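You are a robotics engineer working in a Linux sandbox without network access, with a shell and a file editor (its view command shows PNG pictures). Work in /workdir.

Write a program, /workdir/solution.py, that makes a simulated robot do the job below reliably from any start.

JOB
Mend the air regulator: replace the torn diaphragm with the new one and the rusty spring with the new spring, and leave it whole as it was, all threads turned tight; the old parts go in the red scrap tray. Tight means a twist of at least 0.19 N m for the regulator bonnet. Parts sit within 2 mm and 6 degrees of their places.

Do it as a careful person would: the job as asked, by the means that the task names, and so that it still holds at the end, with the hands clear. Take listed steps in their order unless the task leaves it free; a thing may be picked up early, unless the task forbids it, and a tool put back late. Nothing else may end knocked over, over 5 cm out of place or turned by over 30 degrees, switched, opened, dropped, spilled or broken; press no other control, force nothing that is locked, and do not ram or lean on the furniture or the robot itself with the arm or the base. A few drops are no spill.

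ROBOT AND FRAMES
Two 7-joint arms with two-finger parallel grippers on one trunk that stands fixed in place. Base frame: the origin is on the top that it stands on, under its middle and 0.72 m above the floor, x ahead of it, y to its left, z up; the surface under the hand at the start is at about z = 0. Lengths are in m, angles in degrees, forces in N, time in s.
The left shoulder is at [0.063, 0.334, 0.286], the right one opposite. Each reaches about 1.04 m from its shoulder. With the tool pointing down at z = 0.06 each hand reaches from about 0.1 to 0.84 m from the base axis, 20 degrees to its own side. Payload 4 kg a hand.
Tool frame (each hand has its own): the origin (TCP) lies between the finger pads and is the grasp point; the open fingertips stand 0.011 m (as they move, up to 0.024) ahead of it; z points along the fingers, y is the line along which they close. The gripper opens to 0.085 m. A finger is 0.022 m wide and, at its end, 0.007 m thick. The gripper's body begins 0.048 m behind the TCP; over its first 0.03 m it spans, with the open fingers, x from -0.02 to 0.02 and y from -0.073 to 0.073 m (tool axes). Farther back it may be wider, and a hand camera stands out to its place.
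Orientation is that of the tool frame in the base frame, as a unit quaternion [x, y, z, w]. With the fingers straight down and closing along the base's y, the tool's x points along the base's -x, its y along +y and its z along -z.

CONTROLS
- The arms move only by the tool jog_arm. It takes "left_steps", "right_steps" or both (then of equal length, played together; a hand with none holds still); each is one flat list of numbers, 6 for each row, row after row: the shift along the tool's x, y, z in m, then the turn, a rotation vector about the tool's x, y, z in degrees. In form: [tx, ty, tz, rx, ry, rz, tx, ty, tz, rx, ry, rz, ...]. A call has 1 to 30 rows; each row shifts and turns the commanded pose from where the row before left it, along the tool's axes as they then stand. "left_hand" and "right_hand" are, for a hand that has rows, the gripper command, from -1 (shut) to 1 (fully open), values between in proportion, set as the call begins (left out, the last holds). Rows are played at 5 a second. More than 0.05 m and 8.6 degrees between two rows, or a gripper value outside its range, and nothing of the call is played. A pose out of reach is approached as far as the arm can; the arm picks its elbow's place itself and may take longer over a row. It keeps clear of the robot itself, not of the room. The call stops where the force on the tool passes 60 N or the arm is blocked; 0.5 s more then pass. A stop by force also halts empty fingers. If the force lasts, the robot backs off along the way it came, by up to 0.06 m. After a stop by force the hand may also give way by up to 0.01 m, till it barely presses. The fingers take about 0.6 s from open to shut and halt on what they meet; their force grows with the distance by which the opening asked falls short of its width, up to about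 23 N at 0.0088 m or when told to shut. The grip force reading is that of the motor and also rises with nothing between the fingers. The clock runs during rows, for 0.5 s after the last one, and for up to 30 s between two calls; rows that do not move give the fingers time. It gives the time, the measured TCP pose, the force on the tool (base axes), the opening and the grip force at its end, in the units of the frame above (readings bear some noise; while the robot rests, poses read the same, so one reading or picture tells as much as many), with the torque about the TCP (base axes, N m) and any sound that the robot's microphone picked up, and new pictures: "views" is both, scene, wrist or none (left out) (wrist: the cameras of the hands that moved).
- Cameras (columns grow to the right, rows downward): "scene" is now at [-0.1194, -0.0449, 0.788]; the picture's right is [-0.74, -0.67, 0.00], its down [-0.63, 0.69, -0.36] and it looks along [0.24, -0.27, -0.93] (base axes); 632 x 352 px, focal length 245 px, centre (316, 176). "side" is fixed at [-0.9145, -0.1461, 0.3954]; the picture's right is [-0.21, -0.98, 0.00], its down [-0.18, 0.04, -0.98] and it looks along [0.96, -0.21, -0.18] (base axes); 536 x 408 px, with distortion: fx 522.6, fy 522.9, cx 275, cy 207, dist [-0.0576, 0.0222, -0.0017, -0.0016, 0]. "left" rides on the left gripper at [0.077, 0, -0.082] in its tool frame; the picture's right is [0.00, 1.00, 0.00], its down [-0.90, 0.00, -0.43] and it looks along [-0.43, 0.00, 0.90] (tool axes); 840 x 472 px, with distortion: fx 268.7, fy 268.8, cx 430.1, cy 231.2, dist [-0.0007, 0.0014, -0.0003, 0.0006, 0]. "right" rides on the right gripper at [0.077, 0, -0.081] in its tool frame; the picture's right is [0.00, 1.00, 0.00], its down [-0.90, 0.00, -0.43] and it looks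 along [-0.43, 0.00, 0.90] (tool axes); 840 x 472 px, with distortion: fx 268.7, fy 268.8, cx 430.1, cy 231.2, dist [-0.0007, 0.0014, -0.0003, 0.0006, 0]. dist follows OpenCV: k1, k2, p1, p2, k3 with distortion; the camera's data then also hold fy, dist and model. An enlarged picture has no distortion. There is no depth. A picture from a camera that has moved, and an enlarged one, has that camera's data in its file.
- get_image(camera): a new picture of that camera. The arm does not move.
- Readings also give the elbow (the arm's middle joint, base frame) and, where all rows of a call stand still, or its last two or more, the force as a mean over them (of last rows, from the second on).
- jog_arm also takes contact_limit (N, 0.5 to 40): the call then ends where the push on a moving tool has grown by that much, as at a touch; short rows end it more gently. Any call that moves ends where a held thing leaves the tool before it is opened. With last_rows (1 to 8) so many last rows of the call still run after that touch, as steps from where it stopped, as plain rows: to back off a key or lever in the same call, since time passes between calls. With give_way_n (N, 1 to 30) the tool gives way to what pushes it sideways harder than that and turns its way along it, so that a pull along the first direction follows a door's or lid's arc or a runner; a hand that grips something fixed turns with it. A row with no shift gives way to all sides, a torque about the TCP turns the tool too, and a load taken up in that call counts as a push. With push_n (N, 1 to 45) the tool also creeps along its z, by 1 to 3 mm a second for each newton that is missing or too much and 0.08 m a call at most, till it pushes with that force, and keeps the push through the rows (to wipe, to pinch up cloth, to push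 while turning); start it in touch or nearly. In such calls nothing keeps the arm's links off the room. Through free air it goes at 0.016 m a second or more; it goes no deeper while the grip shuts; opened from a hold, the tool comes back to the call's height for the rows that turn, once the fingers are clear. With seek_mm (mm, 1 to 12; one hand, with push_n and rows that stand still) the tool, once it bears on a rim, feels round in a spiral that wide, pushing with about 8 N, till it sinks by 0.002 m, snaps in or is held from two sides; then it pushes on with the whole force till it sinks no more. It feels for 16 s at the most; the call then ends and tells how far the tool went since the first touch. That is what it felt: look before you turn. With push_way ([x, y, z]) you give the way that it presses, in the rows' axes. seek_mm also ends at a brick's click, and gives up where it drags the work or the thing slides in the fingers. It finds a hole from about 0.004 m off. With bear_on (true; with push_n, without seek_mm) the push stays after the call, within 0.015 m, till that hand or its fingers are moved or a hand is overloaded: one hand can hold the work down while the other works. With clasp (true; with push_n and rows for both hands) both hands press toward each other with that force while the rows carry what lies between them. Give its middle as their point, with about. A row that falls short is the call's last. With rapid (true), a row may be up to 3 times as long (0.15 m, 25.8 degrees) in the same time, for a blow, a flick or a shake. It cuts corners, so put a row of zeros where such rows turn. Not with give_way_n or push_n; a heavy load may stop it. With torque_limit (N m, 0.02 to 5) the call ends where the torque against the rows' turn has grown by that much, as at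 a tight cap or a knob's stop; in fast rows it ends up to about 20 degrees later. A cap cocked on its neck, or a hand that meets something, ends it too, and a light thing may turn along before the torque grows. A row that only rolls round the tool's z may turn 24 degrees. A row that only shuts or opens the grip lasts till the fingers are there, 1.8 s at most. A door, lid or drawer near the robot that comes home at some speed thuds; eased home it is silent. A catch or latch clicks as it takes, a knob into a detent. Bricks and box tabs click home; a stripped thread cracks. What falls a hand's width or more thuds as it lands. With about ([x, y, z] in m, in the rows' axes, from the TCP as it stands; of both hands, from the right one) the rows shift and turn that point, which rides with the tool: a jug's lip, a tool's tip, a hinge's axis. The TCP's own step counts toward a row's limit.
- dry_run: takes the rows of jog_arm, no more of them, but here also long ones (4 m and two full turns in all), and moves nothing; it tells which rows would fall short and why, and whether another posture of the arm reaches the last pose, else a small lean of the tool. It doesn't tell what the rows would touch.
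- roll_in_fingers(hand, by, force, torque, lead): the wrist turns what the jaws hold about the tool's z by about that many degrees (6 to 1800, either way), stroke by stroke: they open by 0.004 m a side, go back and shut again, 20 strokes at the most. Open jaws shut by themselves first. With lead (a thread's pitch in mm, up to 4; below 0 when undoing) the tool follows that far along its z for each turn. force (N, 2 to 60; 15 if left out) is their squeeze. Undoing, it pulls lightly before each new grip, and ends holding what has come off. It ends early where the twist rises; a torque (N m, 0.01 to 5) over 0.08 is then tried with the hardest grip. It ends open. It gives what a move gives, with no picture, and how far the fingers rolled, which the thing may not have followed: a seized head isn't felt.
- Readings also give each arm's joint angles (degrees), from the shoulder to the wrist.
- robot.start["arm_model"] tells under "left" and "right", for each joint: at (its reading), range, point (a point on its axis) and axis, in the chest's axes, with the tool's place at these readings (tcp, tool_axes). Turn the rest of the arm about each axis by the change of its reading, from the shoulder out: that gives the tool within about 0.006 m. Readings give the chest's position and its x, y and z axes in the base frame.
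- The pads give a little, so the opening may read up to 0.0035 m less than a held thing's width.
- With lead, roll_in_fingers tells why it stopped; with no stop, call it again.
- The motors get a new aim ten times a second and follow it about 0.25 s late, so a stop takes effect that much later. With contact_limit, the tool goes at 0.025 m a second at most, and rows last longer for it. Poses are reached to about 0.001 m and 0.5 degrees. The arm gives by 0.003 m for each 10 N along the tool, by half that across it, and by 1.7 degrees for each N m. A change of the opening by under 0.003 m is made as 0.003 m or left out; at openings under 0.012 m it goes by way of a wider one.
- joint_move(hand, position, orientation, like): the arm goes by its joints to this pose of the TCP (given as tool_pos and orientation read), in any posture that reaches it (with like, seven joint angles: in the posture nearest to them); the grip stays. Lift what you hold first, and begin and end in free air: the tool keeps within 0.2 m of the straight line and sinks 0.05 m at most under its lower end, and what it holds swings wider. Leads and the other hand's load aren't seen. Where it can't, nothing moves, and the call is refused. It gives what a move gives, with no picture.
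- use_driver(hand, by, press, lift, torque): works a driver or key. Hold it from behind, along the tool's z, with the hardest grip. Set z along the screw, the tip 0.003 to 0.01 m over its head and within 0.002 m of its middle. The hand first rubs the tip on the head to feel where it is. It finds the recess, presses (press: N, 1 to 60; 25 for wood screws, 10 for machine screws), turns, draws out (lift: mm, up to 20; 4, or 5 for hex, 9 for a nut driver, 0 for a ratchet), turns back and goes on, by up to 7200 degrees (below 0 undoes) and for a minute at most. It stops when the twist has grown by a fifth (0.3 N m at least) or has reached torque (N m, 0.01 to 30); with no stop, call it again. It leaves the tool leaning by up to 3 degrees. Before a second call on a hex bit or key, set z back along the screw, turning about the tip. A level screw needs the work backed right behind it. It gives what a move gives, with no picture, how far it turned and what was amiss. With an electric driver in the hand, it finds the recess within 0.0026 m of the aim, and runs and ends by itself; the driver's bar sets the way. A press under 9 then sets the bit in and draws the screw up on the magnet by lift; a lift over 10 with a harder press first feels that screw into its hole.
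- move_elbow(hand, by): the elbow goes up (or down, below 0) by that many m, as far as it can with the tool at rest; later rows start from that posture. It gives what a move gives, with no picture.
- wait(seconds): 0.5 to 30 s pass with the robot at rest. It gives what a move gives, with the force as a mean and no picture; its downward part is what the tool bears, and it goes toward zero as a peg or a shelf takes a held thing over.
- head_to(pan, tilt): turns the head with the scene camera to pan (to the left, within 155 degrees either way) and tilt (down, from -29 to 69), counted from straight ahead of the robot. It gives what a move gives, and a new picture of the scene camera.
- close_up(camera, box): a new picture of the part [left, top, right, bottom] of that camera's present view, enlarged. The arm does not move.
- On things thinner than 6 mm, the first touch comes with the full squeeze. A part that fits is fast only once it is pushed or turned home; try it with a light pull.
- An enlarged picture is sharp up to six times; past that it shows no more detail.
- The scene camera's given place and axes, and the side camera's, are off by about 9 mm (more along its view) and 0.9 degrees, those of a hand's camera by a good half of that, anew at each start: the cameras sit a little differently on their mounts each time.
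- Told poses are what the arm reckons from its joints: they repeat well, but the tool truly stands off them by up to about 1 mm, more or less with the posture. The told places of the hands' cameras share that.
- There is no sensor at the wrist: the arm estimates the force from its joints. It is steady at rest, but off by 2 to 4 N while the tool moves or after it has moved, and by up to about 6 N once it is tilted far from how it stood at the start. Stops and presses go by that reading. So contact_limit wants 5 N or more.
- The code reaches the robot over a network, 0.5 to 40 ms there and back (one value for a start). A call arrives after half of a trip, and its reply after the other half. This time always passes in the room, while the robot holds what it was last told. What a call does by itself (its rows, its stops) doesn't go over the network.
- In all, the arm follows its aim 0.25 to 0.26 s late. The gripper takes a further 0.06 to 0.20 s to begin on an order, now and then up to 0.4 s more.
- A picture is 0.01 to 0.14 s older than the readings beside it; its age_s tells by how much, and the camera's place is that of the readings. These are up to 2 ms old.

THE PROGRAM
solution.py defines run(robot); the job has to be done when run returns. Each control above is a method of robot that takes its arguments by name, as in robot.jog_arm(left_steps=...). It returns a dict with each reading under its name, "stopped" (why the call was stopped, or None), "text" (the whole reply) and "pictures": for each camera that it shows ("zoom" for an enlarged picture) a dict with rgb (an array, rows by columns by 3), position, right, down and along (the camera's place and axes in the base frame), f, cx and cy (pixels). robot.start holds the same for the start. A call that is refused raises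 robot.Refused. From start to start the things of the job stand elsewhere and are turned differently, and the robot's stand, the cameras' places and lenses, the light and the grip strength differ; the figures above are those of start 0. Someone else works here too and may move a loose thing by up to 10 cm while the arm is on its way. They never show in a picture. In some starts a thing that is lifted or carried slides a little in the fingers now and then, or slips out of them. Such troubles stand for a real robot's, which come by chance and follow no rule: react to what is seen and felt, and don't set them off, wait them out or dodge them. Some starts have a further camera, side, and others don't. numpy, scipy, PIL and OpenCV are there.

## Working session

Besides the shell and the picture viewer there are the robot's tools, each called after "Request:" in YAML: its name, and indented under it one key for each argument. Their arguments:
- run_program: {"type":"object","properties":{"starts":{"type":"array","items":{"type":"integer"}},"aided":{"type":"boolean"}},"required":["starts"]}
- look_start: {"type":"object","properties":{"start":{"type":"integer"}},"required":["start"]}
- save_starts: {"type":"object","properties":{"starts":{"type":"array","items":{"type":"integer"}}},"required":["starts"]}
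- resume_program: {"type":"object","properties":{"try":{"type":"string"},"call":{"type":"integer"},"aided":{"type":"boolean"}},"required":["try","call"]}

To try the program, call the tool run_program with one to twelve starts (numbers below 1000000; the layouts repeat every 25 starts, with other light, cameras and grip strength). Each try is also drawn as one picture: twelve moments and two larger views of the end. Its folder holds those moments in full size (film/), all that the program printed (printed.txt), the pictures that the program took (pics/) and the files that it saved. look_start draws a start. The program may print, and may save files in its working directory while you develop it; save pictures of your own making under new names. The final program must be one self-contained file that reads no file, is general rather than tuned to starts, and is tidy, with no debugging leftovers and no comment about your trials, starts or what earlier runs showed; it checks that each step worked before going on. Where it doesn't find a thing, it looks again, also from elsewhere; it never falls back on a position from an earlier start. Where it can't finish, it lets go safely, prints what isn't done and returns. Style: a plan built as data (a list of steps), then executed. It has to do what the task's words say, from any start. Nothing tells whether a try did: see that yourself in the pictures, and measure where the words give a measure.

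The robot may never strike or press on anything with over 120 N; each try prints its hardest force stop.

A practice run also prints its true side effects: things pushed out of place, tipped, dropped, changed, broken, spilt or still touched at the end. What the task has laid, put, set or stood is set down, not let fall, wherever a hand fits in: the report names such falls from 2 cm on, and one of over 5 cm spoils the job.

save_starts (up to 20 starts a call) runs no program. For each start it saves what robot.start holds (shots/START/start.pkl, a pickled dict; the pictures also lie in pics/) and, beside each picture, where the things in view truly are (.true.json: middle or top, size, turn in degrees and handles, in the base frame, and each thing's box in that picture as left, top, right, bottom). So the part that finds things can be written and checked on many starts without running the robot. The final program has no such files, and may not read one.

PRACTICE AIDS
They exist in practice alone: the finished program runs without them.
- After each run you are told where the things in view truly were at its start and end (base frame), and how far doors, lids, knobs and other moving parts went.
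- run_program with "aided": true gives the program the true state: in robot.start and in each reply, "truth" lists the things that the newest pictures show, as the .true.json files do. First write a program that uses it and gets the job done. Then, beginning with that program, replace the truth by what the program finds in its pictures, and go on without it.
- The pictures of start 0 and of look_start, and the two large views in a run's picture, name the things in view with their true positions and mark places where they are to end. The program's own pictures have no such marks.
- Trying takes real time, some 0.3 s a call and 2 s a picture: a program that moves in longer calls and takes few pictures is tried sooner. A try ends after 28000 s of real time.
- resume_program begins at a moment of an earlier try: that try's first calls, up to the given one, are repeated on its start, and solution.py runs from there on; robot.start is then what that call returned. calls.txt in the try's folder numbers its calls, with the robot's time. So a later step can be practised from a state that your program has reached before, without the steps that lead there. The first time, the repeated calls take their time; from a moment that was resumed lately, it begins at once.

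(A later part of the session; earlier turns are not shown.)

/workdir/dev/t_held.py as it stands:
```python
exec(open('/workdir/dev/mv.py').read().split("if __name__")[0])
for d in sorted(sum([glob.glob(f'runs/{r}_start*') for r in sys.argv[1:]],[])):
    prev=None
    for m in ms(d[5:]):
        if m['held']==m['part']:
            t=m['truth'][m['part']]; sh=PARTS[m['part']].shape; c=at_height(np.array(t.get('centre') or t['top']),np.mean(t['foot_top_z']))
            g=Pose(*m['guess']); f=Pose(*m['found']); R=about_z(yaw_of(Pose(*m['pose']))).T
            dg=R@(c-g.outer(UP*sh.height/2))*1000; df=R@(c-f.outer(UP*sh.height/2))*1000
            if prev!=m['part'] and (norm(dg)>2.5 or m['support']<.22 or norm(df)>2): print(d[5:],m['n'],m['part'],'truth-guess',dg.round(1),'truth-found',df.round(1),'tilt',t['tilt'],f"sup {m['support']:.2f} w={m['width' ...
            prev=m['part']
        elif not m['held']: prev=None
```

View /workdir/start0/pics/000_scene.png

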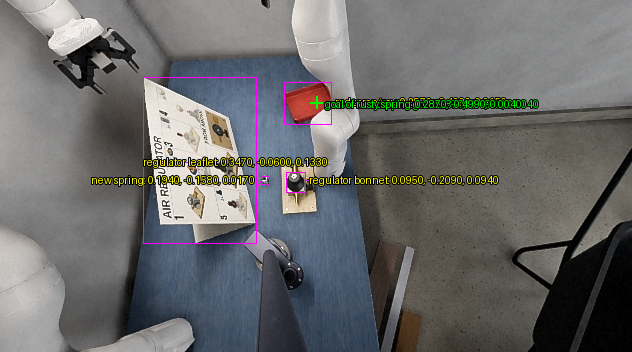

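```bash
cd /workdir && for d in runs/023_start* runs/028_start*; do echo "== $d"; grep -E -B2 -A6 "held thing|slipped" $d/printed.txt | grep -E "^  #|Trouble|AFTER.*(tilt[1-9])" | sed 's/jog_a //; s/ T=\[[^]]*\]//; s/ q=\[[^]]*\]//' | cut -c1-230 | head -12; done 2>/dev/null | head -150
```

```text
== runs/023_start0
== runs/023_start17
== runs/023_start27
== runs/023_start31
  #81 150.2 l n6 {'contact_limit': 7} p=[ 0.0952 -0.2057  0.1338] yaw=95.8 tilt=20.3 F=[0.9, -0.3, -2.4] w=0.0348 g=26.4
  #82 153.3 l n13 {} p=[ 0.0986 -0.2082  0.1341] yaw=-0.1 tilt=20.1 F=[-1.8, 0.5, -1.9] w=0.0348 g=26.5
  #83 154.6 l n12 {} p=[ 0.0989 -0.2089  0.155 ] yaw=0.1 tilt=19.9 F=[-1.0, 0.8, -2.1] w=0.0075 g=23.7 STOP stopped in row 5 (left hand): the held thing left the tool; the commanded pose is now the measured o
  #84 157.4 joint l n1 {} p=[ 0.1002 -0.0864  0.2522] yaw=-39.7 tilt=-16.3 F=[1.1, 1.1, -2.3] w=0.0075 g=27.0
  #89 160.5 joint l n1 {} p=[ 0.0846 -0.1459  0.2522] yaw=-39.7 tilt=-16.3 F=[-0.9, 0.9, -2.0] w=0.0075 g=27.0
== runs/023_start37
== runs/023_start39
== runs/023_start45
== runs/023_start9
  #264 445.5 l n11 {'contact_limit': 10} p=[ 0.2204 -0.3028  0.0588] yaw=79.9 tilt=19.8 F=[-3.7, -0.5, 0.1] w=0.0443 g=0.2
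  #265 447.1 l n1 {'left_hand': -1.0} p=[ 0.2204 -0.3028  0.0587] yaw=79.9 tilt=19.8 F=[-3.9, -0.5, 0.8] w=0.0346 g=44.0
  #266 449.6 l n14 {} p=[ 0.2206 -0.3022  0.0983] yaw=80.1 tilt=19.8 F=[-4.3, -1.0, -1.9] w=0.0 g=34.7 STOP stopped in row 9 (left hand): the held thing left the tool; the commanded pose is now the measured o
  #267 451.3 joint r n1 {} p=[ 0.105  -0.6092  0.1736] yaw=161.6 tilt=-10.6 F=[-0.3, -0.1, 0.5] w=0.0238 g=0.1
  #268 456.8 joint l n1 {} p=[ 0.2198 -0.1871  0.252 ] yaw=-39.7 tilt=-16.3 F=[-2.8, 0.1, -2.6] w=0.0 g=35.0
Trouble while trying to screw the bonnet on tight: the regulator bonnet slipped from the fingers.
  #271 458.8 l n1 {'left_hand': 0.042} p=[ 0.2198 -0.1871  0.2519] yaw=-39.7 tilt=-16.3 F=[-2.8, 0.2, -2.7] w=0.0439 g=0.0
  #272 459.6 joint r n1 {} p=[ 0.105  -0.6092  0.1736] yaw=161.6 tilt=-10.6 F=[-0.4, -0.1, 0.6] w=0.0238 g=0.0
  #273 462.2 joint l n1 {} p=[ 0.226  -0.3096  0.1262] yaw=20.0 tilt=19.8 F=[-2.1, 1.8, -0.8] w=0.0439 g=0.1
  #276 464.6 l n2 {} p=[ 0.2261 -0.3097  0.1131] yaw=19.9 tilt=19.8 F=[-2.3, -0.5, 1.3] w=0.0439 g=0.2
== runs/028_start26
== runs/028_start27
== runs/028_start28
== runs/028_start29
== runs/028_start30
  #110 216.2 joint l n1 {} p=[0.0996 0.0931 0.183 ] yaw=37.8 tilt=24.9 F=[0.1, 0.6, -0.1] w=0.022 g=33.9
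  #111 219.0 joint l n1 {} p=[0.0356 0.1469 0.1365] yaw=-28.4 tilt=23.4 F=[1.0, -0.2, -0.8] w=0.0 g=27.3 STOP stopped (left hand): the held thing left the tool; the commanded pose is now the measured one heard: thud
Trouble while trying to lay the spring button aside: the spring button slipped in the fingers.
  #112 220.2 l n1 {'left_hand': -0.245} p=[0.0357 0.1469 0.1364] yaw=-28.4 tilt=23.4 F=[0.9, 0.2, -0.9] w=0.032 g=0.1
== runs/028_start31
== runs/028_start32
  #94 190.5 r n1 {'right_hand': -1.0} p=[0.1314 0.1659 0.1188] yaw=-129.8 tilt=0.0 F=[0.0, 0.7, 0.8] w=0.0348 g=21.8
  #95 192.4 r n7 {'contact_limit': 7} p=[0.1312 0.166  0.1303] yaw=-129.8 tilt=0.0 F=[-0.2, 0.2, 0.3] w=0.0348 g=21.2
  #96 194.7 r n12 {} p=[0.131  0.1655 0.1762] yaw=-129.8 tilt=0.1 F=[-0.8, -1.4, -0.2] w=0.0181 g=2.7 STOP stopped in row 10 (right hand): the held thing left the tool; the commanded pose is now the measured
Trouble while trying to unscrew the bonnet: the regulator bonnet slipped in the fingers.
  #97 196.9 r n22 {'contact_limit': 5} p=[0.1308 0.1656 0.1593] yaw=-129.8 tilt=0.0 F=[-1.1, -1.4, 2.1] w=0.0 g=11.5 STOP stopped in row 8 (right hand): the force on the tool changed by as much as was asked; the commanded 
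  #98 198.0 r n1 {'right_hand': 0.042} p=[0.1308 0.1656 0.1592] yaw=-129.8 tilt=0.0 F=[-0.3, -0.4, 0.1] w=0.044 g=0.0
  #282 471.9 r n12 {} p=[-0.0094  0.1847  0.1245] yaw=140.1 tilt=-0.1 F=[1.6, 0.1, -1.1] w=0.0348 g=22.3
  #283 472.8 joint l n1 {} p=[0.0722 0.6243 0.2463] yaw=165.9 tilt=3.2 F=[-1.7, -1.8, -1.8] w=0.0237 g=0.0
  #284 474.8 joint r n1 {} p=[0.039  0.1039 0.2588] yaw=146.1 tilt=-4.6 F=[-0.4, 1.0, -0.1] w=0.0 g=16.4 STOP stopped (right hand): the held thing left the tool; the commanded pose is now the measured one heard: thud
Trouble while trying to screw the bonnet on tight: the regulator bonnet slipped in the fingers.
  #285 475.9 r n1 {'right_hand': 0.042} p=[0.0383 0.1041 0.2573] yaw=146.1 tilt=-4.6 F=[0.4, -0.5, -0.3] w=0.0448 g=0.1
== runs/028_start33
  #233 413.9 l n1 {'left_hand': -1.0} p=[ 0.1787 -0.2447  0.0301] yaw=-30.3 tilt=0.1 F=[-0.7, 0.1, 1.0] w=0.022 g=23.5
  #234 415.6 l n6 {'contact_limit': 7} p=[ 0.1785 -0.2447  0.043 ] yaw=-30.3 tilt=0.1 F=[-0.9, -0.4, -2.1] w=0.0209 g=0.1
  #235 416.0 l n8 {} p=[ 0.1785 -0.2445  0.0434] yaw=-30.3 tilt=0.3 F=[-0.8, -0.4, -2.1] w=0.0 g=18.9 STOP stopped in row 1 (left hand): the held thing left the tool; the commanded pose is now the measured o
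Trouble while trying to put the spring button back: the spring button slipped in the fingers.
  #236 417.2 l n1 {'left_hand': -0.245} p=[ 0.1788 -0.2447  0.0439] yaw=-30.3 tilt=0.1 F=[-0.7, -0.5, -2.0] w=0.032 g=0.0
== runs/028_start34
== runs/028_start35
== runs/028_start36
== runs/028_start38
```

```bash
cd /workdir && python dev/t_held.py 023 028 | cut -c1-200; cat dev/x_seek.py; head -40 dev/t_plan.py
```

```text
023_start39 39 regulator bonnet truth-guess [ 1.1  0.4 -3.5] truth-found [-0.4  0.4 -0.7] tilt 0 sup 0.54 w=0.034
023_start45 11 regulator bonnet truth-guess [ -1.3   0.7 -14. ] truth-found [-0.5  0.8 -0.4] tilt 0 sup 0.46 w=0.0337
023_start45 35 spring button truth-guess [1.  1.1 0.1] truth-found [1.7 1.2 0.2] tilt 0 sup 0.44 w=0.0218
023_start9 13 rusty spring truth-guess [3.3 0.5 0.4] truth-found [ 0.4  0.5 -0.5] tilt 1 sup 0.45 w=0.0202
023_start9 16 torn diaphragm truth-guess [-0.7 -0.3 -4. ] truth-found [-0.5 -0.2 -0.4] tilt 1 sup 0.57 w=0.0137
023_start9 24 new spring truth-guess [0.9 0.2 1. ] truth-found [ 1.6 -0.   2.5] tilt 0 sup 0.30 w=0.0212
028_start28 10 rusty spring truth-guess [ 0.6  0.7 -2.5] truth-found [ 0.7  0.8 -0.1] tilt 1 sup 0.49 w=0.02
028_start31 12 rusty spring truth-guess [  0.6  -0.3 -11.7] truth-found [-9.3  0.1 -9.4] tilt 0 sup 0.30 w=0.02
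028_start32 11 regulator bonnet truth-guess [-0.2 -0.1  2.7] truth-found [-0.1 -0.2  0.6] tilt 1 sup 0.45 w=0.0344
028_start33 37 regulator bonnet truth-guess [ 0.2  0.  -9.1] truth-found [-0.2 -0.  -0.8] tilt 0 sup 0.51 w=0.0337
028_start34 27 new spring truth-guess [ 1.  -0.1  0.5] truth-found [ 2.2 -0.4  1.4] tilt 1 sup 0.31 w=0.0201
028_start36 22 new spring truth-guess [ 0.6 -0.6  0.4] truth-found [ 1.7 -0.7  2. ] tilt 0 sup 0.35 w=0.0217


def run(robot):
    np.set_printoptions(precision=4, suppress=True, linewidth=220)
    st = dict(robot.start)
    arm = Arm.__new__(Arm); arm.robot = robot; arm.hand = "left"; arm.held = None; arm.note(st); arm.aim = arm.pose
    def truth():
        r = robot.get_image(camera="left")
        return [(t["name"], t["centre"] if "centre" in t else t["top"], t.get("foot_top_z"), t.get("tilt")) for t in r["truth"] if t["name"].startswith("new")]
    print(arm.pose.pos, truth())
    for i in range(2):
        r = robot.jog_arm(left_steps=[0] * 6 * ROWS, push_n=PUSH, seek_mm=SEEK, push_way=(-arm.pose.rot[2]).tolist())
        arm.note(r)
        extra = [l for l in r['text'].split('\n') if not l.startswith(('left_', 'right_', 'chest', 'head', 'time_s', 'truth')) and 'joints allow' not in l and l.strip()]
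        print(r['time_s'] - st['time_s'], arm.pose.pos, r['left_wrist_force'], r['stopped'], extra, truth())
    print(" " * 2100)
ROWS, PUSH, SEEK = 10, 8, 3
exec(open('/workdir/dev/common.py').read())
class Fake:
    def __init__(s,n): s.start=pickle.load(open(f'shots/{n}/start.pkl','rb'))
def room_of(s):
    d=survey_data(s); T=truth_of(s); r=Fake(s); arms=[Arm(r,h) for h in ('left','right')]; room=Room(arms)
    pic=Picture(d['head'],told_pose(d['head'])); robot=pic.covered_by(room.robot_balls(),0.003); bare=bare_bench(pic,robot)
    room.bound(pic.ground[bare]); P=lambda n:Pose(T[n][0],about_z(T[n][1]))
    room.places={TRAY:P('scrap'),REGULATOR:P('regulator bonnet'),NEW_DIAPHRAGM:P('new diaphragm'),NEW_SPRING:P('new spring')}
    unseen=robot|~pic.area_of(pic.ground[bare])|pic.area_of(P('scrap').outer(TRAY.outline(.02)))|pic.area_of(P('regulator bonnet').outer(np.vstack([REGULATOR.outline(.02),UP*.13])))
    room.axis=Pose(room.places[REGULATOR].pos)
    room.places[REGULATOR]=room.places[REGULATOR].spun(180).then(Pose(vec(0,0.006)))
    room.pic=pic
    room.places[LEAFLET]=find_leaflet(pic,unseen)
    return room
if __name__=='__main__':
  TILTS=(-30,-15,0,15,30,40)
  for s in map(int,sys.argv[1:]) if len(sys.argv)>1 else range(25):
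    t0=time.time(); room=room_of(s); R=room.axis; out=[]
    for arm in room.arms:
        arm.width=0.05
        out.append(f"{arm.hand[0]}: screw "+' '.join(f"{max(room.station(arm,BONNET.shape,[R.raised(.057)],BONNET.shape.grasp(t),sweep=STROKE).mark,0):.2f}" for t in (-30,-20,-10,0,10,20,30)))
    print(s,*out)
    for name,shape,a,b,ign in (('tornD',DIAPHRAGM,[R.raised(.063)],[Pose(room.places[TRAY].outer(vec(0,y,.004))) for y in (-.03,.03)],()),('newD',DIAPHRAGM,[R.raised(.063)],[room.places[NEW_DIAPHRAGM]],(NEW_DIAPHRAGM,)),('newS',SPRING,[R.raised(.067)],[room.places[NEW_SPRING]],(NEW_SPRING,))):
        o=sorted(((min(room.station(arm,shape,x,shape.grasp(t),ign).mark for x in (a,b))*np.exp(-abs(t)/60),arm.hand[0],t) for arm in room.arms for t in TILTS),reverse=True)
        print('     ',name,*(f"{h}{t}:{m:.2f}" for m,h,t in o[:3]),end='')
    print('      t',round(time.time()-t0,1))
```

```bash
cd /workdir && grep -l "MOVED" runs/*/printed.txt; grep -h "not where it was" runs/02[38]*/printed.txt | sort | uniq -c; grep -B3 -A1 "  left " runs/028_start{26,27,28,33}/printed.txt | grep -E "left 0|left -" | cut -c1-60 | tr '\n' ' '; cp -r src /tmp/src_028; grep -c . runs/028_start26/calls.txt; tail -3 runs/028_start26/calls.txt | cut -c1-150
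```

```text
      1 Trouble while trying to fit the new diaphragm: the new diaphragm is not where it was.
      4 Trouble while trying to lay the spring button aside: the spring button is not where it was.
      1 Trouble while trying to put the spring button back: the spring button is not where it was.
      1 Trouble while trying to screw the bonnet on tight: the regulator bonnet is not where it was.
runs/028_start26/printed.txt:  left 0.0009 runs/028_start26/printed.txt:  left -0.0005 runs/028_start26/printed.txt:  left 0.0007 runs/028_start26/printed.txt:  left 0.0057 runs/028_start27/printed.txt:  left 0.0036 runs/028_start27/printed.txt:  left 0.0008 runs/028_start27/printed.txt:  left -0.0009 runs/028_start27/printed.txt:  left 0.0005 runs/028_start27/printed.txt:  left 0.0056 runs/028_start28/printed.txt:  left 0.0004 runs/028_start28/printed.txt:  left -0.0007 runs/028_start28/printed.txt:  left 0.0006 runs/028_start28/printed.txt:  left 0.0049 runs/028_start33/printed.txt:  left 0.0012 runs/028_start33/printed.txt:  left 0.0105 runs/028_start33/printed.txt:  left 0.0007 runs/028_start33/printed.txt:  left 0.0006 runs/028_start33/printed.txt:  left 0.0054 322
320 570.0 s wait
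321 570.0 s close_up
322 578.5 s joint_move
```

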